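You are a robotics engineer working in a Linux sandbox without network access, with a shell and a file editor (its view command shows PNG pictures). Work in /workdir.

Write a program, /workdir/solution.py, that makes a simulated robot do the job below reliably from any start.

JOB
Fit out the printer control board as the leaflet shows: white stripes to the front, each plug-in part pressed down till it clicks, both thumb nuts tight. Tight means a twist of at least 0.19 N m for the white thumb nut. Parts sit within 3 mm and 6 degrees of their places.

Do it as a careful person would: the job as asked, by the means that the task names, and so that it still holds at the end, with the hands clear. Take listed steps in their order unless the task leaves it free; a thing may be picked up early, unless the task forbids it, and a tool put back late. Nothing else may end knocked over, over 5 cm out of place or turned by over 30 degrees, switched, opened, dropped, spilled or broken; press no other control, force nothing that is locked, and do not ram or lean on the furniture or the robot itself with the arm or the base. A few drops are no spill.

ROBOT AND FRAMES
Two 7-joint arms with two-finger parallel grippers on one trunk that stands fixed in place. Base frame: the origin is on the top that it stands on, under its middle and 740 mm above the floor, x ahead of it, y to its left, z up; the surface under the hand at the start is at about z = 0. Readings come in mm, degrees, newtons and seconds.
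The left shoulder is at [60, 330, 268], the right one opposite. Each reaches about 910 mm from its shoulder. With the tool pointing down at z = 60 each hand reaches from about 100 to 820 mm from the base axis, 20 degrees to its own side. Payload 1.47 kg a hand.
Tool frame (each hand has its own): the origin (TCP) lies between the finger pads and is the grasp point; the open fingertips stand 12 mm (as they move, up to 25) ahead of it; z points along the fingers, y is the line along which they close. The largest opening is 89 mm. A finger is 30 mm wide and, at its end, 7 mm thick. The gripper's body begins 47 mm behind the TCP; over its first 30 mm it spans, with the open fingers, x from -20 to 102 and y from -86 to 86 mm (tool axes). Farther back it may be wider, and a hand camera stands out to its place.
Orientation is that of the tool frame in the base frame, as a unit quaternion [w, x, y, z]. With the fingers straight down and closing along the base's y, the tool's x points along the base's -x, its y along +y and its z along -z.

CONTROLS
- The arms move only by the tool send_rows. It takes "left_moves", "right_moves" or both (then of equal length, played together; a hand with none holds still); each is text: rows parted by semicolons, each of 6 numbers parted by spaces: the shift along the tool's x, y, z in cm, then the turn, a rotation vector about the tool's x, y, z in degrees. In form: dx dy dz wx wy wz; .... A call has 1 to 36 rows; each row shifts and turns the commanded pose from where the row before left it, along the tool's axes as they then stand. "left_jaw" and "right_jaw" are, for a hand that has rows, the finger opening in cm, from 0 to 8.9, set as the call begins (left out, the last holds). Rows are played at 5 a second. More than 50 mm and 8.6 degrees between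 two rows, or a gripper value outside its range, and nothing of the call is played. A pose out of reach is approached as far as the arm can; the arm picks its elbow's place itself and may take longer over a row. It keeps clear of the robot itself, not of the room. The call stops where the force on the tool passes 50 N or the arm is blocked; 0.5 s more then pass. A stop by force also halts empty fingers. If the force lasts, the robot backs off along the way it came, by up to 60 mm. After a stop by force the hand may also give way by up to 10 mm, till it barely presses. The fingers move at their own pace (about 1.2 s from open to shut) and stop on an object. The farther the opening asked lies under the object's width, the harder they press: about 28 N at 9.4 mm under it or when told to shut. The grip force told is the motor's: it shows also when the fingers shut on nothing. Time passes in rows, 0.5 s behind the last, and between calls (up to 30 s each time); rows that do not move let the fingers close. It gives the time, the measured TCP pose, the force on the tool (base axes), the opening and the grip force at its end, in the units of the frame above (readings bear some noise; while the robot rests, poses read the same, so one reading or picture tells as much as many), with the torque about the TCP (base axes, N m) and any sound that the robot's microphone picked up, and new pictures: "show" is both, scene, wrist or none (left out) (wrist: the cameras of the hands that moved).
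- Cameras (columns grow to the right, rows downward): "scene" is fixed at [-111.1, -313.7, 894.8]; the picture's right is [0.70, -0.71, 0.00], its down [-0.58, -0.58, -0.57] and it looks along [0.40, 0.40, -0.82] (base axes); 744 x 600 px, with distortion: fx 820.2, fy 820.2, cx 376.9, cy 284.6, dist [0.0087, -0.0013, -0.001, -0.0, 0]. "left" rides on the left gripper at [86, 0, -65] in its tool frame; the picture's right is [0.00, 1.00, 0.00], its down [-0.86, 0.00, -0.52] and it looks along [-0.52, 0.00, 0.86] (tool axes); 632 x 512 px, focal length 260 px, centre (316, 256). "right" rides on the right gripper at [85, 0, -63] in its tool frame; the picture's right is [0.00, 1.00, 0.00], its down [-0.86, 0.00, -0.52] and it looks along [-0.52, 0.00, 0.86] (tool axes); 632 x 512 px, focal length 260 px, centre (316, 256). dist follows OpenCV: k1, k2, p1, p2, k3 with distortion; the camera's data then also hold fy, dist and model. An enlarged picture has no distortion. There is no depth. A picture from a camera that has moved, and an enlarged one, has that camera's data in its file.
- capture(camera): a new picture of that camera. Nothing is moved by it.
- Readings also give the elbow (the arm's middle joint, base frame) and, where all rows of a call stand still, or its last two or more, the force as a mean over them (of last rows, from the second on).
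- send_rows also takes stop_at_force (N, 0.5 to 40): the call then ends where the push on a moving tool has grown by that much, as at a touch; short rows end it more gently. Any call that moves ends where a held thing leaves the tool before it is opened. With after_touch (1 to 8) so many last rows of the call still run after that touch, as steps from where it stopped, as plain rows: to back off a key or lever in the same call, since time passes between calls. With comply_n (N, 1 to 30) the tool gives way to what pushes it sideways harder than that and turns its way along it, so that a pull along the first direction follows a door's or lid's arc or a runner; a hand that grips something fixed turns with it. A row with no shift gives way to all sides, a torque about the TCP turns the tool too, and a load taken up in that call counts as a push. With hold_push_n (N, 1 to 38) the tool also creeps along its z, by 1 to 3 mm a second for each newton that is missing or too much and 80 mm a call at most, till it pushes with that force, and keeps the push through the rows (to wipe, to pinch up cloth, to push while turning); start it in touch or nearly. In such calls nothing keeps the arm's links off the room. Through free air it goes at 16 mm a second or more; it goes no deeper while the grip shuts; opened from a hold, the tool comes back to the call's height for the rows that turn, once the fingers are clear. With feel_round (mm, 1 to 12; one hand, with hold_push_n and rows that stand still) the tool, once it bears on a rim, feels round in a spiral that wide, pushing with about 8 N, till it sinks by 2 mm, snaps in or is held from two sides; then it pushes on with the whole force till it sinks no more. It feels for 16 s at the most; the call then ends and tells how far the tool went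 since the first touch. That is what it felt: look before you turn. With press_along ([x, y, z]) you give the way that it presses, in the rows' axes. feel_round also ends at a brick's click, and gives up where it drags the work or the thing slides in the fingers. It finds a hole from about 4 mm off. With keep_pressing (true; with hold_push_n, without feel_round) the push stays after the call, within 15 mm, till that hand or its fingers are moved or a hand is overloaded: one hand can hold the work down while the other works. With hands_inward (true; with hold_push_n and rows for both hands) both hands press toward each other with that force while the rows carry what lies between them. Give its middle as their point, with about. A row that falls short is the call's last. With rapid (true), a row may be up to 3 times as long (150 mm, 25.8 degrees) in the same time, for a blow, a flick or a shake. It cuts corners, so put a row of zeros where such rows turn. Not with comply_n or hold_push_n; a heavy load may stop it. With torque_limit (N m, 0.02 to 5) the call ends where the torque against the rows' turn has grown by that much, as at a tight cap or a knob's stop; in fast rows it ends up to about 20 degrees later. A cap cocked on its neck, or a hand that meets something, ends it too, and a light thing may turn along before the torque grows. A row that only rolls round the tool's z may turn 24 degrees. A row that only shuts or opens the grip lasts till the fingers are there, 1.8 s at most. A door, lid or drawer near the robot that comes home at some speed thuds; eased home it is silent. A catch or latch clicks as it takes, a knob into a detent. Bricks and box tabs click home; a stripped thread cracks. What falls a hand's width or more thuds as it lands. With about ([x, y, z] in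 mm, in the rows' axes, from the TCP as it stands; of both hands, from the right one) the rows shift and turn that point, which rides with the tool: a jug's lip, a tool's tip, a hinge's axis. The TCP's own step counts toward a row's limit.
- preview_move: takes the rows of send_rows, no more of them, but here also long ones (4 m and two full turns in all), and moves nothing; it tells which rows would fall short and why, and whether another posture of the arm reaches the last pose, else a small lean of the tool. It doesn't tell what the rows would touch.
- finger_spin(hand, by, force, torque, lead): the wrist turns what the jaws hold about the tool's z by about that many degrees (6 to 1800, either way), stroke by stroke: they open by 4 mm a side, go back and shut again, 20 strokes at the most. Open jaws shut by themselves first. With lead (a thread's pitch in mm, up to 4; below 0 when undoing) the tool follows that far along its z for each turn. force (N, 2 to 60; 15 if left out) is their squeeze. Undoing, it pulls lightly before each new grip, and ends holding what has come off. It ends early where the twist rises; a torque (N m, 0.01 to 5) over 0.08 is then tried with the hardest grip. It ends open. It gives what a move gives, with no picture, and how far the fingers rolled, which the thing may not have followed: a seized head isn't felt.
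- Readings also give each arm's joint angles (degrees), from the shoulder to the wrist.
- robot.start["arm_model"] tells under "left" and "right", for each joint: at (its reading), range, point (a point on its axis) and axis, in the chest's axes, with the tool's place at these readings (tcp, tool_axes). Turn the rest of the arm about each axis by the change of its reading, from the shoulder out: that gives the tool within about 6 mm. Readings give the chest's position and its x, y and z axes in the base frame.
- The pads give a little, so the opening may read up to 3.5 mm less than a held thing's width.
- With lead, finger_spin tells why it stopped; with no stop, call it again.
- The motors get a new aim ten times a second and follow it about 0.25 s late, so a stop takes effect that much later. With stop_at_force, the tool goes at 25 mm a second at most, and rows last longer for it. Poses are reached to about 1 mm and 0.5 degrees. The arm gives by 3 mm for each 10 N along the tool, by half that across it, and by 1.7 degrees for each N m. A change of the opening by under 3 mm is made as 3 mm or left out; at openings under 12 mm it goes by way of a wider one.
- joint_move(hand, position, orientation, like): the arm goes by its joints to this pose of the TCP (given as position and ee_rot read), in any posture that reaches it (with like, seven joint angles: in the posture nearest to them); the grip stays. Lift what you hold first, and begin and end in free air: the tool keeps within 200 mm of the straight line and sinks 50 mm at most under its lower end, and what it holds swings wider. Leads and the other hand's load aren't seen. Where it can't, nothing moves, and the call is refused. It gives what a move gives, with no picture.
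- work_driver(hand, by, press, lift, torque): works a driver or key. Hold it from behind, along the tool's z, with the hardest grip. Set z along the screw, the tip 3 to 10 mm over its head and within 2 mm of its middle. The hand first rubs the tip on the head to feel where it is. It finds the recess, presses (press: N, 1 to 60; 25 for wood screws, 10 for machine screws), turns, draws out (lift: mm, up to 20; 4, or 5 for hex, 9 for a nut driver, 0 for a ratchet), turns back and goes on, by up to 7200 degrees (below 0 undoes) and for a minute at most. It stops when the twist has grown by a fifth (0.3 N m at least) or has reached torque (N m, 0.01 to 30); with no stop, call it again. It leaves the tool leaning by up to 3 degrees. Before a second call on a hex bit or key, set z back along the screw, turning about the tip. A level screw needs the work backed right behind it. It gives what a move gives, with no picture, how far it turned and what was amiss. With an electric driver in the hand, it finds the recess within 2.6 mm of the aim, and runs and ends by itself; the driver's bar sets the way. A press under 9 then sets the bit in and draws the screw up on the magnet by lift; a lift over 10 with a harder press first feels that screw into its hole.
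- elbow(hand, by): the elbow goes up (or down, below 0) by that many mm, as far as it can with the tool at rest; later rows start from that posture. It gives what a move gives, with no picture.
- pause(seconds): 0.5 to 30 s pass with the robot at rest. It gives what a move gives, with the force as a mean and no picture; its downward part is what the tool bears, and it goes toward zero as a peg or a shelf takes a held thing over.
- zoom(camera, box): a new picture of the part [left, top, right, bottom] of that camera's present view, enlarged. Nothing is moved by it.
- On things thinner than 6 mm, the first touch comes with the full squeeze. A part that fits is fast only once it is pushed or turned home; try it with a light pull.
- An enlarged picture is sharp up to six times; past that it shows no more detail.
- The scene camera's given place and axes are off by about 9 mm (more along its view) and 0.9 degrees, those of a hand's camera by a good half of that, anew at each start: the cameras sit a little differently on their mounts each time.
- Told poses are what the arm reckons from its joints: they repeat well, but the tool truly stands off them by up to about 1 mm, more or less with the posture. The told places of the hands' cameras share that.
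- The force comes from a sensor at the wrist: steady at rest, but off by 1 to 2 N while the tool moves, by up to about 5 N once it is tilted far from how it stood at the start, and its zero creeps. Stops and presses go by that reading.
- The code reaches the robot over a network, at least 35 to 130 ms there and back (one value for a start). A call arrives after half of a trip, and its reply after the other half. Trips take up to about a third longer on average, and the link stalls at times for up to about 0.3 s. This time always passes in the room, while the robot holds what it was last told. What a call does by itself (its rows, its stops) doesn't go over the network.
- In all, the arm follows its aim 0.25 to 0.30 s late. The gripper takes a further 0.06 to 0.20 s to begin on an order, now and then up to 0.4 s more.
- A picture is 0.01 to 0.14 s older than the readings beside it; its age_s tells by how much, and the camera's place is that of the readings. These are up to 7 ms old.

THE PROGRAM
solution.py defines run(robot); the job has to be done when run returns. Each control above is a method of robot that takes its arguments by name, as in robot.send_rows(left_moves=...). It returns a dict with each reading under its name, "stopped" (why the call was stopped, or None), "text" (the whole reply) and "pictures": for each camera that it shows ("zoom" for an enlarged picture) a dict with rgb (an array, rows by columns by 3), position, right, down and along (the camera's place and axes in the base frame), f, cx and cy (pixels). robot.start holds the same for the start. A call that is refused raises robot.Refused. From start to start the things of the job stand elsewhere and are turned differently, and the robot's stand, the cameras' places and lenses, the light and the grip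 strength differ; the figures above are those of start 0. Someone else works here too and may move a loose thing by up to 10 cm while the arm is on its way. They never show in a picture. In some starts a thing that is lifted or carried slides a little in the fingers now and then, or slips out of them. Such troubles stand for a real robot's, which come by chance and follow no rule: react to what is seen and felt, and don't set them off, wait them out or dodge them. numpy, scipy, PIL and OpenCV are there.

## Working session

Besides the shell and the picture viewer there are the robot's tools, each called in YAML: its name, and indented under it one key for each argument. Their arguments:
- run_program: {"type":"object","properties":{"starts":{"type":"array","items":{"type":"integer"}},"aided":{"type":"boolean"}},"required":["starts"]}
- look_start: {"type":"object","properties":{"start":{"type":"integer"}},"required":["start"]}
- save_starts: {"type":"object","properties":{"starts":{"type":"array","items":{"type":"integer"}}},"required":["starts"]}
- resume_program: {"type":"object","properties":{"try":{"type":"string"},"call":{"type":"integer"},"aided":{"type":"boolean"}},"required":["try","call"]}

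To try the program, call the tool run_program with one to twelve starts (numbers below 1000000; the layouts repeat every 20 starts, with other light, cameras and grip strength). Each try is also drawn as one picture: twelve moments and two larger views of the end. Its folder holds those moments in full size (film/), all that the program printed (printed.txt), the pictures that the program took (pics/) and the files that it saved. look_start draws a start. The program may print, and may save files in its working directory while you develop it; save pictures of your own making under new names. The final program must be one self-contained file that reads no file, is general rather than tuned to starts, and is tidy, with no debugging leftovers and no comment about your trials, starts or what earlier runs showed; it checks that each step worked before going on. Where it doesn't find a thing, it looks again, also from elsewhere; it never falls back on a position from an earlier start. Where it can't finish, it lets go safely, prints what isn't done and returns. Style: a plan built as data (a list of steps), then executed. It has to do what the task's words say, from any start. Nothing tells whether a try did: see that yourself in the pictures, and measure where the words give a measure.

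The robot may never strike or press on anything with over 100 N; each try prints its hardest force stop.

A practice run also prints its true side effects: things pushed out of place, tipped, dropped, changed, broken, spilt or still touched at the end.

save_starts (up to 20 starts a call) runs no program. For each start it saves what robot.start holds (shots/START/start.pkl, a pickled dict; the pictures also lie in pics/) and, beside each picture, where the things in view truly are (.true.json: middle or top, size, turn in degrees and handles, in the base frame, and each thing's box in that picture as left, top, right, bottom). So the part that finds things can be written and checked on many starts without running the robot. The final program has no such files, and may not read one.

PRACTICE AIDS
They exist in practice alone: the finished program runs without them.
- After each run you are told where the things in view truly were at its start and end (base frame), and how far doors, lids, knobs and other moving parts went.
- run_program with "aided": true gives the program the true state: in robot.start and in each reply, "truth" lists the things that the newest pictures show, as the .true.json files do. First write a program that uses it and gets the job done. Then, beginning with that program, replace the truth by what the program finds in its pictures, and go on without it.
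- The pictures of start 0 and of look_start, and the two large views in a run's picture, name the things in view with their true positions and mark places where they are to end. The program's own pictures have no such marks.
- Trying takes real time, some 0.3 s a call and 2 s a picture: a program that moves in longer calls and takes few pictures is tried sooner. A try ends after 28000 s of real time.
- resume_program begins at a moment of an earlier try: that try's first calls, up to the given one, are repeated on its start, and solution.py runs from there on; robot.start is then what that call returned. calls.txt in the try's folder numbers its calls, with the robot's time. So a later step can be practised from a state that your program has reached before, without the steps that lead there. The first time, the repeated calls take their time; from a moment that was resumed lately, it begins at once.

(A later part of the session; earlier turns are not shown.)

```bash
cd /workdir && cat dev/src/75_hands.py dev/src/80_fitting.py
```

```text
# ---------------------------------------------------------------- picking up, passing on and putting down

HOVER = 60
Pick = namedtuple("Pick", "approach grip gap")


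class Hands:
    """Picks things up, passes them from hand to hand and puts them down."""

    def __init__(self, rig, lookout):
        self.rig, self.lookout, self.room = rig, lookout, rig.room
        self.misses = 0

    def plan_pick(self, thing, grips, arms, from_here=False):
        """The best of the grips for which there is room, or None. After misses it also tries others."""
        options, grips = [], grips_from_above(thing, grips)
        for rank, grip in enumerate(grips):
            tool = thing.pose @ grip.tool
            if from_here and apart(arms[0].pose, tool)[1] > 35:
                continue
            for gap in (6, 3):
                if finger_room(self.room, tool, grip.width, gap, [thing]) > (1 if from_here else 1.5):
                    cost = angle_between(tool[:3, 2], -Z) / 20 + 40 / grip.contact + 6 / gap + rank / len(grips) / 2
                    options.append((cost + min(self.misses, 2) * self.rig.random.random(), tool, grip, gap))
                    break
        options.sort(key=lambda option: option[0])
        plan = None
        for first in range(0, len(options), 12):
            costs, tools, fitting, gaps = zip(*options[first:first + 12])
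            if plan and (from_here or plan.approach.cost < costs[0] + 5):
                break
            strokes = [[tool @ shift(0, 0, -HOVER), tool] for tool in tools]
            opening = max(grip.width for grip in fitting) + (10 if from_here else 16)
            best = self.rig.best_approach(arms, strokes, costs, opening, 1 if from_here else 14)
            if best and not (plan and plan.approach.cost < best.cost):
                plan = Pick(best, fitting[best.choice], gaps[best.choice])
        return plan

    def pick(self, thing, grips):
        """Takes the thing in one of these grips. False if there is no room for any."""
        rig, kind, name = self.rig, thing.kind, thing.kind.name
        plan = self.plan_pick(thing, grips, rig.arms)
        if not plan:
            return False
        arm = plan.approach.arm
        rig.get_to(plan.approach, plan.grip.width + 2 * plan.gap)
        arm.shunned.append(arm.joints)
        seen = self.lookout.scan(arm, thing.middle, 60, lambda other: other is thing or other.quality < SURE, kind)
        if thing not in seen:
            thing.quality, self.room.last_seen[kind] = 0, thing.middle
        plan = thing.quality and thing.kind is kind and self.plan_pick(thing, grips, [arm], from_here=True)
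        if not plan:
            raise Trouble(f"the {name} does not lie where and as it did")
        (above, tool), grip = plan.approach.poses, plan.grip
        log("pick", arm.name, difference(np.eye(4), grip.tool), np.round(grip[1:], 1), plan.gap)
        rig.glide(arm, above, tool @ shift(0, 0, -22), opening=grip.width + 2 * plan.gap)
        stopped = rig.glide(arm, tool, pace=4, stop_at_force=7)["stopped"]
        if apart(arm.pose, tool)[0] > (1.3 if stopped else 2):
            raise Trouble(f"the fingers met something on their way to the {name}")
        arm.shunned.pop()
        rig.set_jaws(arm, 0)
        log(" closed", arm.opening, arm.force, difference(tool, arm.pose))
        if abs(arm.opening - grip.width) > 2:
            rig.set_jaws(arm, grip.width + 2 * plan.gap)
            raise Trouble(f"the fingers did not get a proper hold of the {name}")
        self.room.things.remove(thing)
        arm.load = held(kind, grip, inverse(arm.pose) @ thing.pose)
        rig.glide(arm, above, pace=12)
        self.lookout.find_load(arm)
        return True

    def pick_up(self, kind, count):
        """Picks up a thing of this kind by its head or its foot. Where there is no room for that, it makes some."""
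        things, grips = self.lookout.find(kind, count), proper_grips(kind)
        thing = things[0]
        if self.misses % 4 == 3:
            self.misses += 1
            if self.shift_away(thing):
                return
        if self.pick(thing, grips):
            return
        for arm in itertools.islice(self.lookout.circle(thing.middle), 5 if self.misses % 2 else 2):
            self.lookout.scan(arm, thing.middle, 80, lambda other: True, kind)
            if thing not in self.lookout.loose(kind) or self.pick(thing, grips):
                return
        if not (self.shift_away(thing) or any(self.pick(other, grips) for other in things[1:])
                or any(map(self.shift_away, self.room.neighbours(thing)))):
            if thing.is_doubtful() or self.misses % 4 == 2:
                self.lookout.find(kind, len(things) + 1)
            raise Trouble(f"there is no room for the fingers at the {kind.name}")

    def shift_away(self, thing):
        """Drags a flat thing to more room, or takes any thing in any grip at all. False if neither can be done."""
        flat = thing.kind in (BRIDGE, RED_FUSE, BLUE_FUSE)
        return flat and self.drag(thing) or self.pick(thing, shifting_grips(thing, self.rig.random))

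    def handiness(self, hands):
        """How handy it is to have a hand (a set of balls) at each of some places: clear of all, and near the middle."""
        gaps = np.minimum(self.room.clearance(hands, floor=-100).min(-1), gap_between(hands, self.rig.stand) - 45)
        return np.minimum(gaps, 30) / 5 - np.linalg.norm(hands[..., :2].mean(-2) - (290, 0), axis=-1) / 100

    def free_shifts(self, thing, grips):
        """The shifts along which a thing can slide over the table to more room for these grips, best first."""
        corners = carry(thing.pose, thing.kind.shape.corners)
        hull = corners[ConvexHull(corners[:, :2]).vertices]
        rim = np.linspace(hull, np.roll(hull, 1, 0), int(thing.kind.shape.radius / 8) + 1).reshape(-1, 3) * (1, 1, 0) + Z * 4
        shifts = np.array([[turn(Z, bearing)[:, 0] * length for length in range(0, 130, 6)] for bearing in range(0, 360, 20)])

        def gaps(balls):
            return self.room.clearance(balls + shifts[:, :, None], [thing], floor=-100).min(2)

        gains, usable = np.full(shifts.shape[:2], -99.0), grips_from_above(thing, grips)
        for grip in usable[::len(usable) // 5 + 1]:
            fingers, hand = (placed_balls((thing.pose @ grip.tool)[None], balls(grip.width + 12))[0] for balls in (finger_balls, hand_balls))
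            gains = np.maximum(gains, np.minimum(gaps(fingers[::2]), 8) / 2 + self.handiness(hand + shifts[:, :, None]))
        gains -= np.linalg.norm(shifts, axis=2) / 80 + gains[0, 0]
        way = gaps(np.pad(rim, ((0, 0), (0, 1))))
        gains[np.minimum.accumulate(way, axis=1) < min(way[0, 0], 3) - 0.5] = 0
        return [shifts[index, gains[index].argmax(), :3] for index in np.argsort(-gains.max(1)) if gains[index].max() > 0.3]

    def drag(self, thing):
        """Presses on the thing with the shut fingertips and slides it to a handier place. False if it cannot."""
        rig, start, heights = self.rig, thing.pose, carry(thing.pose, thing.kind.shape.corners)[:, 2]
        top, balls, grips, tools = np.r_[thing.middle[:2], heights.max()], finger_balls(0), proper_grips(thing.kind), []
        for lean, bearing, roll in itertools.product((0, 15, 30, 42), range(0, 360, 45), range(0, 360, 90)):
            tool = turn(Z, bearing) @ turn(Y, lean) @ turn(Z, roll) @ DOWN
            skin = carry(tool, balls[:, :3])
            tools.append((lean / 20, shift(top + Z - skin[skin[:, 2] < skin[:, 2].min() + 0.1].mean(0)) @ tool))

        def is_pickable(by):
            thing.pose = shift(by) @ start
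            plan = self.plan_pick(thing, grips, rig.arms)
            thing.pose = start
            return bool(plan)

        shifts = self.free_shifts(thing, grips)[:5] if heights.min() < 3 else []
        for by in sorted(shifts, key=is_pickable, reverse=True):
            options = [(cost, [tool @ shift(0, 0, -HOVER), tool, shift(by) @ tool]) for cost, tool in tools if self.room.clearance(
                placed_balls(np.array(between(tool, shift(by) @ tool, 6) + [tool]), balls), [thing]).min() > 1.5]
            approach = options and rig.best_approach(rig.arms, [stroke for _, stroke in options], [cost for cost, _ in options], 0, 6)
            if approach:
                arm, tool = approach.arm, approach.poses[1]
                log("drag", arm.name, thing.middle, by, tool[:3, 2])
                rig.get_to(approach, 0)
                rig.glide(arm, shift(0, 0, 12) @ tool, pace=12, stop_at_force=6)
                free = arm.force
                rig.glide(arm, shift(0, 0, -4) @ tool, pace=2, stop_at_force=4)
                if abs(arm.pose[2, 3] - tool[2, 3]) < 3.5:
                    rig.glide(arm, shift(0, 0, (arm.force - free)[2] / 3 - 2) @ arm.aim)
                    log(" on it", arm.pose[:3, 3] - tool[:3, 3], arm.force)
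                    rig.glide(arm, shift(by) @ arm.aim, pace=4, stop_at_force=15)
                    log(" dragged", arm.pose[:3, 3] - tool[:3, 3], arm.force)
                    thing.pose, thing.shots = shift((arm.pose - tool)[:3, 3] * (1, 1, 0)) @ start, ()
                rig.glide(arm, shift(0, 0, 12) @ arm.aim, shift(0, 0, 12) @ arm.aim @ shift(0, 0, -HOVER), pace=12)
                for arm in itertools.islice(self.lookout.circle(thing.middle), 1):
                    self.lookout.scan(arm, thing.middle, 150, lambda other: other is thing, thing.kind)
                return True
        return False

    def free_places(self, radius):
        """Places (cost, x, y) in front of the robot where a thing of this radius would lie well clear of all else."""
        places = np.array([(x, y, 12, 0) for x in range(170, 461, 25) for y in range(-300, 301, 25)], float)
        free = self.room.clearance(places, floor=-100) - radius
        costs = -self.handiness(places[:, None] + (0, 0, 80, 70)) - np.minimum(free, 45) / 8
        return sorted((cost, x, y) for cost, (x, y), gap in zip(costs, places[:, :2], free) if gap > 12)

    def put_down(self, arm):
        """Lays the load on a free spot, turned so that it can be picked up well."""
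        rig, load = self.rig, arm.load
        kind, back = load.kind, -load.pose[2, :3]
        up = max(rest_ups(kind), key=lambda up: up @ back)
        lying = aligning(up if angle_between(up, back) < 40 else back, Z) @ shift(-kind.shape.middle)
        hand = carry(lying @ inverse(load.pose), finger_balls(arm.opening)[:, :3])
        lying = shift(0, 0, 0.3 - min(carry(lying, kind.shape.corners)[:, 2].min(), hand[:, 2].min() - 1)) @ lying
        places = self.free_places(min(kind.shape.radius, 30))[:24:2]
        poses = [(cost, shift(x, y, 0) @ turn(Z, yaw) @ lying) for cost, x, y in places for yaw in range(0, 360, 45)]
        poses = [(cost, pose) for cost, pose in poses
                 if self.room.clearance(np.c_[carry(pose, kind.shape.corners), np.zeros(len(kind.shape.corners))], floor=-100).min() > 12]
        strokes = [[shift(0, 0, HOVER) @ pose @ inverse(load.pose), pose @ inverse(load.pose)] for _, pose in poses]
        ranked = poses and rig.approaches(arm, strokes, [cost for cost, _ in poses], other_body=rig.other(arm).column, seeds=6)
        if not ranked:
            raise Trouble(f"there is no free spot for the {kind.name}")
        handy = (approach for approach in ranked[:10]
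                 if self.plan_pick(Thing(kind, poses[approach.choice][1]), proper_grips(kind), rig.arms))
        approach = next(handy, ranked[0])
        log("put down", arm.name, poses[approach.choice][1][:3, 3])
        rig.get_to(approach)
        rig.glide(arm, shift(0, 0, 18) @ approach.poses[1], pace=12)
        rig.glide(arm, shift(0, 0, -1.5) @ approach.poses[1], pace=2, stop_at_force=4)
        self.let_go(arm, Thing(kind, arm.pose @ load.pose, SURE - 0.1), 6)

    def let_go(self, arm, thing, gap):
        arm.load = None
        self.room.things.append(thing)
        self.rig.set_jaws(arm, arm.opening + 2 * gap)
        self.rig.glide(arm, arm.aim @ shift(0, 0, -HOVER), pace=12)

    def plan_meeting(self, giver, grips):
        """Approaches for both arms to where they meet, low over the table and leaning away from each other."""
        rig, taker = self.rig, self.rig.other(giver)
        hold = inverse(giver.load.pose)
        middle = giver.load.kind.shape.middle
        to_giver = -hold[:3, 2]
        toward = unit(Z - to_giver)
        up = unit(Z + to_giver) if to_giver[2] > -0.9 else hold[:3, 0]
        up = unit(up - toward * (up @ toward))
        axes = frame(np.array([np.cross(toward, up), toward, up]))
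        options = rig.random.uniform((180, -140, 80, -50, -25, -20), (400, 140, 135, 50, 10, 20), (300, 6))
        parts = [shift(x, y, z) @ turn(Z, 90 - 90 * taker.side + yaw) @ turn(X, tilt) @ turn(Y, roll) @ axes @ shift(-middle)
                 for x, y, z, yaw, tilt, roll in options]
        ground = options[:, :3] * (1, 1, 0) + Z * 5
        costs = (options[:, 2] / 45 - np.clip(self.lookout.board.distance(ground), 0, 70) / 20
                 - np.clip(self.room.distance_to_things(ground), 0, 40) / 40)
        offers = rig.approaches(giver, [[part @ hold, part @ hold @ shift(0, 0, -45)] for part in parts], costs,
                                other_body=taker.column, seeds=6)[:120]

        def reaches(offers, body, seeds):
            strokes = [[parts[offer.choice] @ grip.tool @ shift(0, 0, -back) for back in (45, 0)]
                       for offer in offers for grip in grips]
            costs = np.repeat([offer.cost for offer in offers], len(grips))
            return rig.approaches(taker, strokes, costs, grips[0].width + 14, body, seeds) if strokes else []

        for rough in reaches(offers, giver.column, 6)[:10]:
            offer = offers[rough.choice // len(grips)]
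            body = np.concatenate([giver.column] + [balls[0] for balls in giver.balls(offer.posture[None])[:3]])
            for reach in reaches([offer], body, 30):
                if reach.cost < rough.cost + 3:
                    return offer, reach
        raise Trouble("the hands find no place to meet")

    def pass_on(self, giver):
        """The other hand takes the load by its head."""
        rig, taker, kind = self.rig, self.rig.other(giver), giver.load.kind
        grips = free_head_grips(giver)
        offer, reach = self.plan_meeting(giver, grips)
        log("meet", round(offer.cost, 1), offer.poses[0][:3, 3], offer.poses[0][:3, 2], round(reach.cost, 1), reach.choice)
        rig.get_to(offer)
        rig.set_jaws(taker, grips[reach.choice].width + 14)
        rig.travel(reach)
        part = self.lookout.find_load(giver, taker)[0]
        grip = min(free_head_grips(giver), key=lambda grip: apart(reach.poses[1], part @ grip.tool)[1], default=None)
        if not grip or apart(reach.poses[1], part @ grip.tool)[1] > 25:
            raise Trouble(f"the {kind.name} lies otherwise in the fingers than it seemed")
        tool = part @ grip.tool
        rig.glide(taker, tool @ shift(0, 0, -20))
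        rig.glide(taker, tool, pace=4, stop_at_force=5)
        if apart(taker.pose, tool)[0] > 2.5:
            raise Trouble(f"the fingers met something on their way to the {kind.name}")
        rig.set_jaws(taker, 0)
        log(" closed", taker.opening, round(grip.width, 1), taker.force, giver.force, difference(tool, taker.pose))
        if abs(taker.opening - grip.width) > 2:
            rig.set_jaws(taker, grip.width + 14)
            raise Trouble(f"the fingers did not get a proper hold of the {kind.name}")
        taker.load, giver.load = held(kind, grip, inverse(taker.pose) @ part), None
        rig.set_jaws(giver, giver.opening + 14)
        rig.glide(giver, giver.aim @ shift(0, 0, -45), pace=12)
        self.lookout.find_load(taker, giver)


# ---------------------------------------------------------------- fitting

TIGHT = 0.19  # N m


class Fitter:
    """Fits one part at a time, and starts over from how things stand whenever something goes wrong."""

    def __init__(self, robot):
        self.rig = Rig(robot)
        self.room, self.lookout = self.rig.room, Lookout(self.rig)
        self.hands = Hands(self.rig, self.lookout)

    def holder(self):
        return next((arm for arm in self.rig.arms if arm.load), None)

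    def plan_seating(self, arm, seat):
        """An approach to a seat on the board, and the seat as the load is to be turned; None if the grip will not do."""
        kind, board, hold = arm.load.kind, self.lookout.board, inverse(arm.load.pose)
        seats = [seat @ turn(Z, angle) for angle in range(0, 360, kind.period)]
        if angle_between(hold[:3, 2], -Z) > (3 if kind is NUT else 20):
            return None
        seats = [seat for seat in seats if finger_room(self.room, board.pose @ seat @ hold, arm.opening, 2.5, []) > -0.5]
        strokes = [[board.pose @ seat @ shift(0, 0, height) @ hold for height in (kind.depth + 55, 0)] for seat in seats]
        ranked = seats and self.rig.approaches(arm, strokes, other_body=self.rig.other(arm).column)
        return (ranked[0], seats[ranked[0].choice]) if ranked else None

    def sight_board(self, arm, helper=None):
        """The board's pose as the arm reckons it, provided that its load has stayed put."""
        before = arm.load
        board = self.lookout.find_load(arm, helper, on_board=True)[1]
        if np.greater(apart(before.pose, arm.load.pose), (2, 4)).any():
            raise Trouble(f"the {before.kind.name} has slid in the fingers")
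        return board

    def fetch(self, kind, count, seat):
        """Brings a part of this kind to just over its seat. Returns the arm, and the seat as that arm reckons it."""
        for _ in range(8):
            arm = self.holder()
            usable = arm and arm.load.kind is kind and arm.load.quality > 0
            plan = usable and self.plan_seating(arm, seat)
            if plan:
                approach, seat = plan
                self.rig.get_to(approach)
                self.rig.glide(arm, shift(0, 0, kind.depth + 16) @ approach.poses[1], pace=12)
                self.rig.glide(arm, shift(0, 0, kind.depth + 6) @ approach.poses[1], pace=4, stop_at_force=5)
                return arm, self.sight_board(arm) @ seat
            if not arm:
                self.hands.pick_up(kind, count)
            elif usable and free_head_grips(arm):
                self.hands.pass_on(arm)
            else:
                self.hands.put_down(arm)
        raise Trouble(f"no good hold of a {kind.name} was to be had")

    def enter(self, arm, seat):
        """Lowers the load till it has entered its seat, and feels for the opening where it lands beside it."""
        rig, kind = self.rig, arm.load.kind

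        def at(height):
            return seat @ shift(0, 0, height) @ inverse(arm.load.pose)

        def off():
            return difference(seat, arm.pose @ arm.load.pose)

        for attempt in range(4):
            rig.glide(arm, at(kind.depth + 2.5), pace=3)
            log(" above", off())
            free = arm.force[2]
            rig.glide(arm, at(kind.depth - 3), pace=1.2)
            log(" in?", off(), arm.force)
            if arm.force[2] - free < 2.5:
                return
            if attempt:
                rig.play(arm, [arm.aim] * 2, hold_push_n=9, feel_round=2.5)
                log(" felt", off(), arm.force)
                if off()[2] < kind.depth - 2:
                    return
            rig.glide(arm, shift(0, 0, 8) @ arm.pose)
            self.sight_board(arm, self.lookout.watch(arm) if attempt else None)
        arm.load.quality = 0
        raise Trouble(f"the {kind.name} does not go in")

    def press(self, arm, limit, free):
        """Pushes down, giving way sideways, till it clicks or the force (N) reaches the limit; then eases off."""
        rig, clicks, start = self.rig, self.rig.clicks, arm.pose
        for _ in range(16):
            push = arm.force - free
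            if push[2] > limit or rig.clicks > clicks or np.linalg.norm((arm.pose - start)[:2, 3]) > 2.5:
                break
            rig.play(arm, [shift(*push[:2] * 0.15, -2) @ arm.aim])
        log(" pressed", arm.force)
        rig.glide(arm, shift((arm.force - free) * (0.15, 0.15, 0.3)) @ arm.aim)

    def press_top(self, arm, thing):
        """Presses on a part with the shut fingers."""
        rig, opening = self.rig, arm.opening
        top = carry(thing.pose, thing.kind.shape.middle * (1, 1, 0) + Z * thing.kind.shape.high[2])
        tool = frame(arm.aim[:3, :3], top) @ shift(0, 0, -tip_reach(0))
        rig.glide(arm, shift(0, 0, 25) @ tool, opening=0)
        rig.set_jaws(arm, 0)
        free = arm.force
        rig.glide(arm, tool, pace=3, stop_at_force=4)
        self.press(arm, 34, free)
        rig.glide(arm, shift(0, 0, HOVER) @ tool, pace=12)
        rig.set_jaws(arm, opening)

    def leave(self, arm, seat):
        """Lets go of the load at its seat, and returns it."""
        thing = Thing(arm.load.kind, seat)
        log(" left at", difference(seat, arm.pose @ arm.load.pose), arm.force)
        self.hands.let_go(arm, thing, 4 if finger_room(self.room, arm.pose, arm.opening, 4, []) > 0.5 else 2)
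        return thing

    def confirm(self, arm, thing):
        if not self.lookout.shows_in_place(arm, thing):
            raise Trouble(f"the {thing.kind.name} does not show in its place")
        thing.fixed = True

    def plug(self, kind, count, place):
        arm, seat = self.fetch(kind, count, shift(*place, SOCKET_TOP - kind.depth))
        free, clicks = arm.force, self.rig.clicks
        self.enter(arm, seat)
        if self.rig.clicks == clicks:
            self.press(arm, 30, free)
        thing = self.leave(arm, seat)
        if self.rig.clicks == clicks and self.lookout.shows_in_place(arm, thing, 4):
            self.press_top(arm, thing)
        if self.rig.clicks == clicks:
            raise Trouble(f"the {kind.name} did not click")
        self.confirm(arm, thing)

    def lay(self, kind, count, place):
        arm, seat = self.fetch(kind, count, shift(*place, STUD_TOP - kind.depth))
        free = arm.force
        self.enter(arm, seat)
        self.rig.glide(arm, shift(0, 0, 5 - kind.depth) @ arm.aim, pace=2, stop_at_force=6)
        self.press(arm, 4, free)
        self.confirm(arm, self.leave(arm, seat))

    def holds_twist(self, arm):
        """Rolls the shut fingers on by small steps. True once the wrist feels more than a tight nut needs."""
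        rig, reading = self.rig, arm.name + "_ft_torque"
        free = rig.glide(arm, arm.aim @ turn(Z, -30 * np.sign(arm.joints[6])))[reading][2]
        rig.set_jaws(arm, 0)
        for _ in range(12):
            torque = rig.play(arm, [arm.aim @ turn(Z, 0.7)])[reading][2] - free
            log("  twist", torque, arm.opening, arm.force)
            if torque > 1.25 * TIGHT:
                return True
        return False

    def tighten(self, kind, count, place):
        rig, stud = self.rig, carry(self.lookout.board.pose, (*place, BRIDGE_TOP))
        nut = min((thing for thing in self.room.things if thing.kind is kind), key=lambda thing: np.linalg.norm(thing.middle - stud))
        centre, opening = np.r_[nut.pose[:2, 3], stud[2] + 7.5 + tip_reach(27)], 38
        strokes = [[shift(centre + Z * height) @ turn(Z, yaw) @ DOWN for height in (HOVER, 0)] for yaw in range(0, 360, 30)]
        approach = rig.best_approach(rig.arms, strokes, opening=opening)
        if not approach:
            raise Trouble(f"the {kind.name} is out of reach")
        arm = approach.arm
        rig.get_to(approach, opening)
        rig.glide(arm, approach.poses[1], pace=6, stop_at_force=7)
        if apart(arm.pose, approach.poses[1])[0] > 2:
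            raise Trouble(f"the fingers met something on their way to the {kind.name}")
        for _ in range(5):
            stopped = rig.call("finger_spin", hand=arm.name, by=900, lead=1, torque=1.4 * TIGHT)["stopped"]
            arm.aim = arm.pose
            log("  spin", arm.pose[:3, 3] - centre, arm.joints)
            rig.glide(arm, shift(centre) @ turn(Z, heading(-arm.pose[:3, 0])) @ DOWN, opening=opening)
            if stopped:
                break
        tight = self.holds_twist(arm)
        rig.set_jaws(arm, opening)
        rig.glide(arm, shift(0, 0, HOVER) @ arm.aim, pace=12)
        if not tight:
            raise Trouble(f"the {kind.name} does not get tight")
        nut.pose[2, 3] = stud[2]
        self.confirm(arm, nut)

    def recover(self):
        """After a mishap: notes what the hands have lost, and draws them clear."""
        self.hands.misses += 1
        for _ in range(3):
            try:
                self.rig.call("pause", seconds=1)
                for arm in sorted(self.rig.arms, key=lambda arm: bool(arm.load)):
                    self.rig.back_off(arm)
                return
            except Trouble:
                continue

    def persist(self, action, *arguments, attempts=12):
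        self.hands.misses = 0
        for arm in self.rig.arms:
            arm.shunned.clear()
        for left in reversed(range(attempts)):
            try:
                return action(*arguments)
            except (Trouble, self.rig.robot.Refused):
                self.recover()
                if not left:
                    raise

    def withdraw(self):
        """Puts down what is held, and parks both arms."""
        while arm := self.holder():
            self.hands.put_down(arm)
        for arm in self.rig.arms:
            self.rig.step_aside(arm)
```

```bash
cd /workdir && cat dev/src/90_plan.py dev/x_debug.py dev/build.py dev/src/20_vision.py dev/src/70_grips.py
```

```text
# ---------------------------------------------------------------- the plan

Step = namedtuple("Step", "action kind label place")
PLAN = [
    *(Step(Fitter.plug, GREEN_DRIVER, name, DRIVER_SOCKETS[name]) for name in ("X", "Y", "Z")),
    *(Step(Fitter.plug, PURPLE_DRIVER, name, DRIVER_SOCKETS[name]) for name in ("E0", "E1")),
    Step(Fitter.plug, RED_FUSE, "10 A", FUSE_SOCKETS["10 A"]),
    Step(Fitter.plug, BLUE_FUSE, "15 A", FUSE_SOCKETS["15 A"]),
    Step(Fitter.plug, WIDE_BLOCK, "POWER", TERMINAL_SOCKETS["POWER"]),
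    Step(Fitter.plug, NARROW_BLOCK, "BED", TERMINAL_SOCKETS["BED"]),
    Step(Fitter.plug, RADIO, "front right", RADIO_SOCKET),
    Step(Fitter.lay, BRIDGE, "both studs", np.mean(list(STUDS.values()), axis=0)),
    *(Step(action, NUT, name, place) for name, place in STUDS.items() for action in (Fitter.lay, Fitter.tighten)),
]


def run(robot):
    fitter, to_do = Fitter(robot), list(PLAN)
    try:
        fitter.persist(fitter.lookout.calibrate, attempts=2)
        fitter.persist(fitter.lookout.survey, attempts=3)
        while to_do:
            step = to_do[0]
            mark(fitter, len(PLAN) - len(to_do))  # dev
            count = sum(later[:2] == step[:2] for later in to_do)
            fitter.persist(step.action, fitter, step.kind, count, step.place)
            to_do.pop(0)
        mark(fitter, len(PLAN))  # dev
    except (Trouble, robot.Refused) as trouble:
        print(f"Stopped: {trouble}.")
    try:
        fitter.persist(fitter.withdraw, attempts=3)
    except (Trouble, robot.Refused) as trouble:
        print(f"The arms are not parked: {trouble}.")
    undone = "; ".join(f"{step.action.__name__} {step.kind.name} ({step.label})" for step in to_do)
    print(f"Not done: {undone}." if to_do else "The board is fitted out.")
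import pickle as _pk, time as _tm, os as _os, traceback as _tb
np.set_printoptions(precision=2,suppress=True,linewidth=200)
_LOG=open('log.txt','w',buffering=1); _N=[0,0.0,0]; _os.makedirs('dump',exist_ok=True)
np.set_printoptions(legacy="1.25")
def log(*a): print(f'[{_N[0]} {_N[1]:.0f}s]',*a,file=_LOG)
def _plain(o):
    if isinstance(o,View): return ('View',cv2.imencode('.jpg',o.rgb,[cv2.IMWRITE_JPEG_QUALITY,97,cv2.IMWRITE_JPEG_SAMPLING_FACTOR,cv2.IMWRITE_JPEG_SAMPLING_FACTOR_444])[1],o.focal,o.centre,o.tool,o.pose,o.gains)
    if isinstance(o,Kind): return ('Kind',o.name)
    if isinstance(o,Thing): return ('Thing',o.kind.name,o.pose,o.quality,o.fixed)
    if isinstance(o,Shape):
        for k in (*KINDS,BOARD):
            if k.shape is o: return ('ShapeOf',k.name)
        return ('Shape',[tuple(s) for s in o.solids],2)
    if isinstance(o,(list,tuple)): return [_plain(x) for x in o]
    if isinstance(o,dict): return {k:_plain(v) for k,v in o.items()}
    return o
def dump(tag,*o):
    _N[2]+=1; n=f'{_N[2]:03d}_{tag}'; _pk.dump(_plain(o),open(f'dump/{n}.pkl','wb')); return n[:3]
def _r(x): return float(round(x,2))
def _th(t): return 'None' if t is None else f'{t.kind.name} {t.middle.round(1)} up{t.pose[2,:3]} q{t.quality:.2f}'
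_recognise=recognise
def recognise(shots,kinds,point,*a):
    t=_recognise(shots,kinds,point,*a); log('  rec',dump('rec',shots[0][0],t,shots[0][1],kinds,point,a[:1],shots[1:],a[1:]),len(shots),point[:2].round(),'->',_th(t)); return t
_init=Trouble.__init__
def _tinit(self,*a): _init(self,*a); log('TROUBLE',*a)
Trouble.__init__=_tinit
def _unplain(o):
    KN={k.name:k for k in (*KINDS,BOARD)}
    if isinstance(o,tuple) and o[0]=='Thing': return Thing(KN[o[1]],o[2],o[3],fixed=o[4])
    if isinstance(o,list): return [_unplain(x) for x in o]
    return o
def _save(rig,name):
    _pk.dump((np.packbits(rig.room.unseen),_plain(rig.room.things),[a.mount for a in rig.arms],[a.gains for a in rig.arms],[_plain(a.load) for a in rig.arms],[a.aim for a in rig.arms],[a.joints for a in rig.arms]),open(name,'wb'))
def mark(fitter,i):
    _save(fitter.rig,f'state{i}.pkl'); log('=====',i,PLAN[i].kind.name if i<len(PLAN) else 'END','cpu',round(_tm.process_time()),'real',round(_tm.time()-_T0))
_T0=_tm.time()
def _restore(robot,name):
    now=robot.start; d=name.split('/')[0]; robot.start=_pk.load(open(f'/workdir/runs/{d}/start.pkl','rb')); _pk.dump(robot.start,open('start.pkl','wb')); fitter=Fitter(robot); rig=fitter.rig
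    u,things,m,g,l,aims,*_=_pk.load(open('/workdir/runs/'+name,'rb'))
    rig.room.unseen=(np.unpackbits(u).reshape(-1,220,48)>0)[-125:].copy(); rig.room.things[:]=_unplain(things); fitter.lookout.board=rig.room.things[0]
    for i,a in enumerate(rig.arms): a.read(now); a.mount=m[i]; a.gains=g[i]; a.load=_unplain(l[i]); a.aim=aims[i]
    return fitter
class _Counted:
    def __init__(s,robot,n=0): s.r=robot; _N[0]=n; s.last=s.start=robot.start; s.Refused=robot.Refused
    def __getattr__(s,k):
        def f(**a):
            _N[0]+=1
            try: r=getattr(s.r,k)(**a)
            except s.Refused as e:
                _N[0]-=1; h=a.get('hand'); o={'left':'right','right':'left'}.get(h); R=lambda v:np.round(v).astype(int)
                log('REFUSED',k,str(e)[:60],*((h,R(s.last[h+'_joint angles']),R(a['like']),R(s.last[h+'_position']),R(a['position']),'other',R(s.last[o+'_joint angles'])) if k=='joint_move' else ())); raise
            if 'left_position' in r: s.last=r
            _N[1]=r.get('clock',_N[1])
            if k not in ('zoom','capture'):
                extra=[l for l in r['text'].split('\n') if l and not l.startswith(('left_','right_','chest','clock','left joints allow','right joints allow'))]
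                if extra or r['stopped']: log('    reply',k,r['stopped'],'|',' / '.join(extra)[:400])
            return r
        return f
_run=run
def run(robot):
    _pk.dump(robot.start,open('start.pkl','wb'))
    try: _run(_Counted(robot))
    except Exception: log('CRASH',_tb.format_exc()[-900:]); print('CRASH')
def _resume(robot,TRY,STEP,CALL,only=None):
    try:
        robot=_Counted(robot,CALL); fitter=_restore(robot,f'{TRY}/state{STEP}.pkl')
        for i in only or range(STEP,len(PLAN)):
            step=PLAN[i]; mark(fitter,i); fitter.persist(step.action,fitter,step.kind,sum(l[:2]==step[:2] for l in PLAN[i:]),step.place,attempts=8)
        mark(fitter,i+1); fitter.withdraw(); print('ok')
    except Exception: log('CRASH',_tb.format_exc()[-700:]); print('stopped')
"""python3 dev/build.py [extra.py]  -> solution.py (src + optional dev tail)"""
import glob,sys
s=''.join(open(f).read() for f in sorted(glob.glob('/workdir/dev/src/*.py')))
for f in sys.argv[1:]: s+='\n\n'+open(f).read()
open('/workdir/solution.py','w').write(s); compile(s,'solution.py','exec'); print(len(s.splitlines()),'lines')

# ---------------------------------------------------------------- fitting shapes to pictures

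def tone(rgb):
    """Log colour with brightness played down, so that steps in it hardly depend on the light."""
    logs = np.log(np.asarray(rgb, np.float32) + 10)
    return logs - 0.7 * logs.mean(-1, keepdims=True)


def hue(tones):
    return tones - tones.mean(-1, keepdims=True)


TONES = tone(list(PAINTS.values()))
GREYISH = np.array([name in ("pale", "white", "table", "slate") for name in PAINTS])
STRONG_HUE = np.array([name in ("green", "purple", "red", "blue", "navy", "orange") for name in PAINTS])


class View:
    """A picture from a hand's camera, balanced by gains so that the table is grey."""

    def __init__(self, picture, tool, mount, gains=1.0):
        self.picture, self.rgb, self.gains = picture, picture["rgb"], np.float32(gains)
        self.size = np.array(self.rgb.shape[1::-1])
        self.focal, self.centre = picture["f"], np.array([picture["cx"], picture["cy"]]) - 0.5
        self.tool, self.pose = tool, tool @ mount

    @functools.lru_cache(10)
    def blurred(self, sigma):
        return cv2.GaussianBlur(self.rgb.astype(np.float32) * self.gains, (0, 0), sigma)

    def pixels(self, in_camera):
        return in_camera[..., :2] / np.maximum(in_camera[..., 2:], 1e-3) * self.focal + self.centre

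    def rays(self, pixels):
        return np.c_[(pixels - self.centre) / self.focal, np.ones(len(pixels))]

    def project(self, points):
        return self.pixels(carry(inverse(self.pose), points))

    def shows(self, pixels, margin=0):
        return ((pixels >= margin) & (pixels < self.size - margin)).all(-1)

    def on_level(self, pixels, z):
        """Where the rays through these pixels meet the level z."""
        rays = self.rays(np.atleast_2d(pixels)) @ self.pose[:3, :3].T
        return self.pose[:3, 3] + rays * ((z - self.pose[2, 3]) / np.minimum(rays[:, 2], -1e-3))[:, None]


Outline = namedtuple("Outline", "edges shares outward points pixels normals inner outer scale")


def cast_pixels(view, shape, placing, pixels, grow=0.0):
    back = inverse(placing)
    return shape.cast(back[:3, 3], view.rays(pixels) @ back[:3, :3].T, grow)


def outline_of(view, shape, placing, others=(), fine=True):
    """Samples of the visible borders between paints; of pins, few or none. Placings lead from a shape's frame to the camera's."""
    eye = inverse(placing)[:3, 3]
    to_eye = eye - shape.start
    facing = (shape.face * to_eye).sum(1) > 0
    edges = np.flatnonzero(facing != ((shape.other_face * to_eye).sum(1) > 0))
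    ends = [view.pixels(carry(placing, p[edges])) for p in (shape.start, shape.end)]
    density = np.where(shape.paints[shape.owner[edges]] == PAINT["gold"], 0.05 * fine, 0.11 + 0.055 * fine)
    counts = np.clip(np.linalg.norm(ends[1] - ends[0], axis=1) * density + 0.5, 0, 120).astype(int)
    along = unit(np.repeat(ends[1] - ends[0], counts, 0))
    shares = (np.arange(counts.sum()) - np.repeat(np.cumsum(counts) - counts, counts) + 0.5) / np.repeat(counts, counts)
    edges = np.repeat(edges, counts)
    run = (shape.end - shape.start)[edges]
    sharp = shape.start[edges] + shares[:, None] * run
    outward = unit(np.cross(run, sharp - eye))
    outward *= np.sign((outward * (shape.face + shape.other_face)[edges]).sum(1))[:, None]
    in_camera = carry(placing, sharp)
    pixels = view.pixels(in_camera)
    normals = along[:, ::-1] * (1, -1)
    normals *= np.sign((normals * (view.pixels(carry(placing, sharp + outward)) - pixels)).sum(1))[:, None]
    keep = np.flatnonzero(view.shows(pixels, 5) & (in_camera[:, 2] > 20))
    if len(keep):
        sides = np.concatenate([pixels[keep] + normals[keep] * by for by in (-1.5, 1.5)])
        depth, solid = cast_pixels(view, shape, placing, sides)
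        paint = np.where(np.isfinite(depth), shape.paints[solid], PAINT["table"])
        depth, hidden = np.split(depth, 2), np.zeros(len(keep), bool)
        inner, outer = np.split(paint, 2)
        for other, other_placing in others:
            far, met = cast_pixels(view, other, other_placing, pixels[keep], 0.5)
            hidden |= far < in_camera[keep, 2] - 1.5
            outer = np.where(far < depth[1], other.paints[met], outer)
            depth[1] = np.minimum(depth[1], far)
        visible = (inner == shape.paints[shape.owner[edges[keep]]]) & (inner != outer) & ~hidden
        visible &= np.isfinite(depth[0]) & (np.minimum(*depth) > in_camera[keep, 2] - 2.5)
        keep, inner, outer = keep[visible], inner[visible], outer[visible]
    else:
        inner = outer = keep
    points = shape.edge_points(edges[keep], shares[keep], outward[keep])
    return Outline(edges[keep], shares[keep], outward[keep], points, view.pixels(carry(placing, points)),
                   normals[keep], inner, outer, in_camera[keep, 2] / view.focal)


def seek_edges(view, outline, reach):
    """For each sample, the pixel within reach (mm) where its paints meet, and how clear that is (0 to 1)."""
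    reach = max(reach / np.median(outline.scale), 2.5)
    stride = max(1.0, reach / 14)
    steps = np.arange(-int(reach / stride) - 4, int(reach / stride) + 5) * stride
    line = outline.pixels[:, None] + steps[:, None] * outline.normals[:, None]
    sideways = outline.normals[:, None, ::-1] * (1.2, -1.2) * stride
    image = view.blurred(round(stride) * 0.5)
    profile = sum(cv2.remap(image, (line + k * sideways).astype(np.float32), None, cv2.INTER_LINEAR,
                            borderMode=cv2.BORDER_REPLICATE) for k in (-1, 0, 1)) / 3
    tones = tone((profile[:, 1:] + profile[:, :-1]) / 2)
    inside, outside = tones[:, 2:-5], tones[:, 5:-2]
    expected = TONES[outline.inner] - TONES[outline.outer]
    size = np.linalg.norm(expected, axis=1)[:, None] + 1e-6
    score = ((inside - outside) * expected[:, None]).sum(2) / size / np.clip(size, 0.3, 0.8)
    pale = (outline.inner == PAINT["pale"]) | (outline.outer == PAINT["pale"])
    either_way = pale & GREYISH[outline.inner] & GREYISH[outline.outer] | (outline.inner == PAINT["gold"])
    score = np.where(either_way[:, None], np.linalg.norm(inside - outside, axis=2) / 0.3, score)
    own = hue(TONES[outline.inner])
    own = own / np.maximum((own * own).sum(1, keepdims=True), 1e-6)
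    within, beyond = ((hue(side) * own[:, None]).sum(2) for side in (inside, outside))
    beyond -= np.maximum((hue(TONES[outline.outer]) * own).sum(1), 0)[:, None]
    fitting = np.clip(within * 4 - 0.4, 0, 1) * np.clip(1.6 - beyond * 3, 0.1, 1)
    score = np.minimum(score, 1) * np.where(STRONG_HUE[outline.inner, None], fitting, 1)
    peak = np.zeros(score.shape, bool)
    peak[:, 1:-1] = (score[:, 1:-1] >= score[:, :-2]) & (score[:, 1:-1] > score[:, 2:])
    score = np.sqrt(np.clip(score, 0, 1)) * peak
    best = np.argmax(score * (1 - 0.35 * (steps[4:-4] / reach) ** 2), axis=1)
    rows = np.arange(len(best))
    clear = score[rows, best]
    window = profile[rows[:, None], best[:, None] + np.arange(1, 8)]
    span = window[:, 0] - window[:, -1]
    share = ((window - window[:, -1:]) * span[:, None]).sum(2) / np.maximum((span * span).sum(1), 1)[:, None]
    offset = steps[best + 4] + stride * (np.clip(share[:, 1:-1], 0, 1).sum(1) - 2.5)
    return outline.pixels + offset[:, None] * outline.normals, np.where(clear > 0.35, clear, 0)


Sight = namedtuple("Sight", "view shape placing others", defaults=((),))


class Fit(namedtuple("Fit", "values found sought")):
    """The fitted values and, for each sight, how many samples of its outline were sought and found in place."""

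    def support(self, sights=slice(None)):
        return self.found[sights].sum() / max(self.sought[sights].sum(), 15)


def fit_edges(sights, sigmas, reaches):
    """Finds the values for which each sight's placing(values) lays its shape on the edges in its picture.

    The values are held to zero by their sigmas. Each reach is how far (mm) edges are sought in one round.
    """
    sigmas, values = np.asarray(sigmas, float), np.zeros(len(sigmas))
    for reach in reaches:
        matches, owners = [], []
        for index, sight in enumerate(sights):
            outline = outline_of(sight.view, sight.shape, sight.placing(values), sight.others, reach < 1)
            if len(outline.points) > 5:
                matches.append((sight, outline, *seek_edges(sight.view, outline, reach)))
                owners += [index] * len(outline.points)
        if not matches:
            return Fit(values, *np.zeros((2, len(sights))))

        def errors(trial):
            return np.concatenate([((s.view.pixels(carry(s.placing(trial), o.points)) - found) * o.normals).sum(1)
                                   * o.scale for s, o, found, _ in matches])

        clear = np.concatenate([m[3] for m in matches])
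        grain = np.concatenate([m[1].scale for m in matches])
        trust = np.concatenate([np.full(len(m[3]), min(1, 60 / len(m[3]))) for m in matches])
        error = errors(values)
        slopes = np.array([errors(values + step) - error for step in np.eye(len(values)) * 0.01]).T / 0.01
        step = np.zeros(len(values))
        for cutoff in (1.2, 1.0, 0.8, 0.6, 0.5, 0.5):
            limit = np.maximum(cutoff * reach, 1.2 * grain)
            weight = np.clip(1 - ((error + slopes @ step) / limit) ** 2, 0, 1) ** 2
            weight *= clear * trust / (0.06 + 0.3 * grain + 0.1 * reach) ** 2
            normal = slopes.T @ (slopes * weight[:, None]) + np.diag(sigmas ** -2)
            step = -np.linalg.solve(normal, slopes.T @ (weight * error) + values / sigmas ** 2)
        values = values + step
    in_place = (np.abs(error + slopes @ step) < 0.12 + grain) & (clear > 0)
    return Fit(values, np.bincount(owners, in_place, len(sights)), np.bincount(owners, minlength=len(sights)))


# ---------------------------------------------------------------- grips

Grip = namedtuple("Grip", "tool width contact")
PAD = np.float32([(-15, -30), (15, -30), (15, 0), (-15, 0)])


def grip_on(kind, along, camera_side, tip):
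    """The tool's pose in the thing's frame, with the fingertips level with tip and centred on what lies between them."""
    axes, spans = tool_frame(along, camera_side, tip), []
    for solid in kind.shape.solids:
        corners = carry(inverse(axes), solid.corners)
        outline = cv2.convexHull(np.float32(corners[:, ::2]))
        if cv2.intersectConvexConvex(outline, PAD * np.float32((1.045, 1)) + np.float32((0, 0.7)))[0] > 0.2:
            spans.append((corners[:, 1].min(), corners[:, 1].max(), cv2.intersectConvexConvex(outline, PAD - np.float32((0, 1.2)))[0]))
    low, high, area = np.transpose(spans or [(0, 0, 0)])
    width = high.max() - low.min()
    contact = min(area[low < low.min() + 0.3].sum(), area[high > high.max() - 0.3].sum())
    return Grip(axes @ shift(0, (low.min() + high.max()) / 2, -tip_reach(width)), width, contact)


@functools.cache
def head_grips(kind):
    """Grips from above, closing front to back: those in which a part is fitted."""
    return [grip_on(kind, -Z, carry(turn(Z, bearing), X), (x, 0, z))
            for x, z in kind.head for bearing in range(0, 360, min(kind.period, 180))]


@functools.cache
def foot_grips(kind):
    """Grips from the side or from below that leave the head free for the other hand."""
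    grips = []
    for side, slope in itertools.product((X, -X, Y, -Y), range(0, 91 * bool(kind.waist), 15)):
        lean = turn(np.cross(Z, side), slope)
        along, camera_side = carry(lean, -side), carry(lean, -Z)
        reach = kind.shape.corners @ side
        for depth in [*(reach.min() + np.array([-3, 0.4, 1.2, 2.5, 4.5, 7, 10])), -FINGER_HALF_WIDTH]:
            grips.append(grip_on(kind, along, camera_side, side * depth + Z * kind.waist + camera_side * FINGER_HALF_WIDTH))
    return [grip for grip in grips if grip.contact > 10 and grip.width < WIDEST - 12]


def proper_grips(kind):
    return head_grips(kind) + foot_grips(kind)


def shifting_grips(thing, random):
    """A medley of grips, to take a thing to where it can be gripped better. The more askew, the less one counts on it."""
    kind, up, grips = thing.kind, thing.pose[2, :3], []
    axes = [axis for axis in (X, -X, Y, -Y, Z, -Z) if abs(axis @ up) < 0.7]
    for askew in np.repeat((0, 1), 700):
        axis = axes[random.integers(len(axes))]
        yaw, tilt, lean, height = random.uniform(-1, 1, 4) * random.random(4) * (60, 25, 75, 9)
        closing = carry(turn(up, askew * yaw) @ turn(np.cross(up, axis), askew * tilt), axis)
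        along = carry(turn(closing, lean), unit(closing * (closing @ up) - up))
        camera_side = np.cross(closing, along)
        tip = kind.shape.middle + unit(np.cross(closing, up)) * random.uniform(-1.15, 1.15) * kind.shape.radius
        lowest = tip @ up - FINGER_HALF_WIDTH * abs(camera_side @ up) - 18 * abs(closing @ up)
        grip = grip_on(kind, along, camera_side, tip + up * ((kind.shape.corners @ up).min() + 1.3 + abs(height) - lowest))
        if grip.contact > 4 and grip.width < WIDEST - 12:
            grips.append(grip._replace(contact=min(grip.contact, 100) / (1 + angle_between(axis, closing) / 5)))
    return grips


def grips_from_above(thing, grips):
    """Those of the grips in which the hand comes from about above, with its fingers clear of the table."""
    return [grip for grip in grips if angle_between((thing.pose @ grip.tool)[:3, 2], -Z) < 62
            and carry(thing.pose @ grip.tool, finger_balls(grip.width)[:, :3])[:, 2].min() > 1.2]


def held(kind, grip, seen):
    """The thing in the tool's frame, once the pads have squared it up. Before that, it was seen at a pose there."""
    load = Thing(kind, inverse(grip.tool))
    load.pose = shift((carry(seen, kind.shape.middle) - load.middle) * (1, 0, 1)) @ load.pose
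    return load


def finger_room(room, tool, width, gap, without):
    """How far the fingers stay from other things as they come in with a gap on each side, and close."""
    way_in = np.array([tool @ shift(0, 0, -back) for back in (0, 12, 25)])
    balls = np.r_[placed_balls(way_in, finger_balls(width + 2 * gap)), placed_balls(tool[None], finger_balls(width))]
    return room.clearance(balls, without, floor=-100).min()


def free_head_grips(giver):
    """The grips in which the other hand could take the giver's load by its head."""
    kind, fingers, grips = giver.load.kind, fingers_shape(giver.opening), []
    for grip, raised in itertools.product(head_grips(kind), (0, 1.5)):
        tool = giver.load.pose @ grip.tool @ shift(0, 0, -raised)
        points = np.concatenate([carry(tool, finger_balls(grip.width + wider)[:, :3]) for wider in (0, 7, 14)])
        if angle_between(tool[:3, 2], Z) > 75 and tool[0, 2] > -0.3 and fingers.distance(points).min() > 1.8:
            grips.append(grip._replace(tool=grip.tool @ shift(0, 0, -raised)))
    return [grip for grip in grips if apart(grip.tool, grips[0].tool)[0] < 0.5]
```

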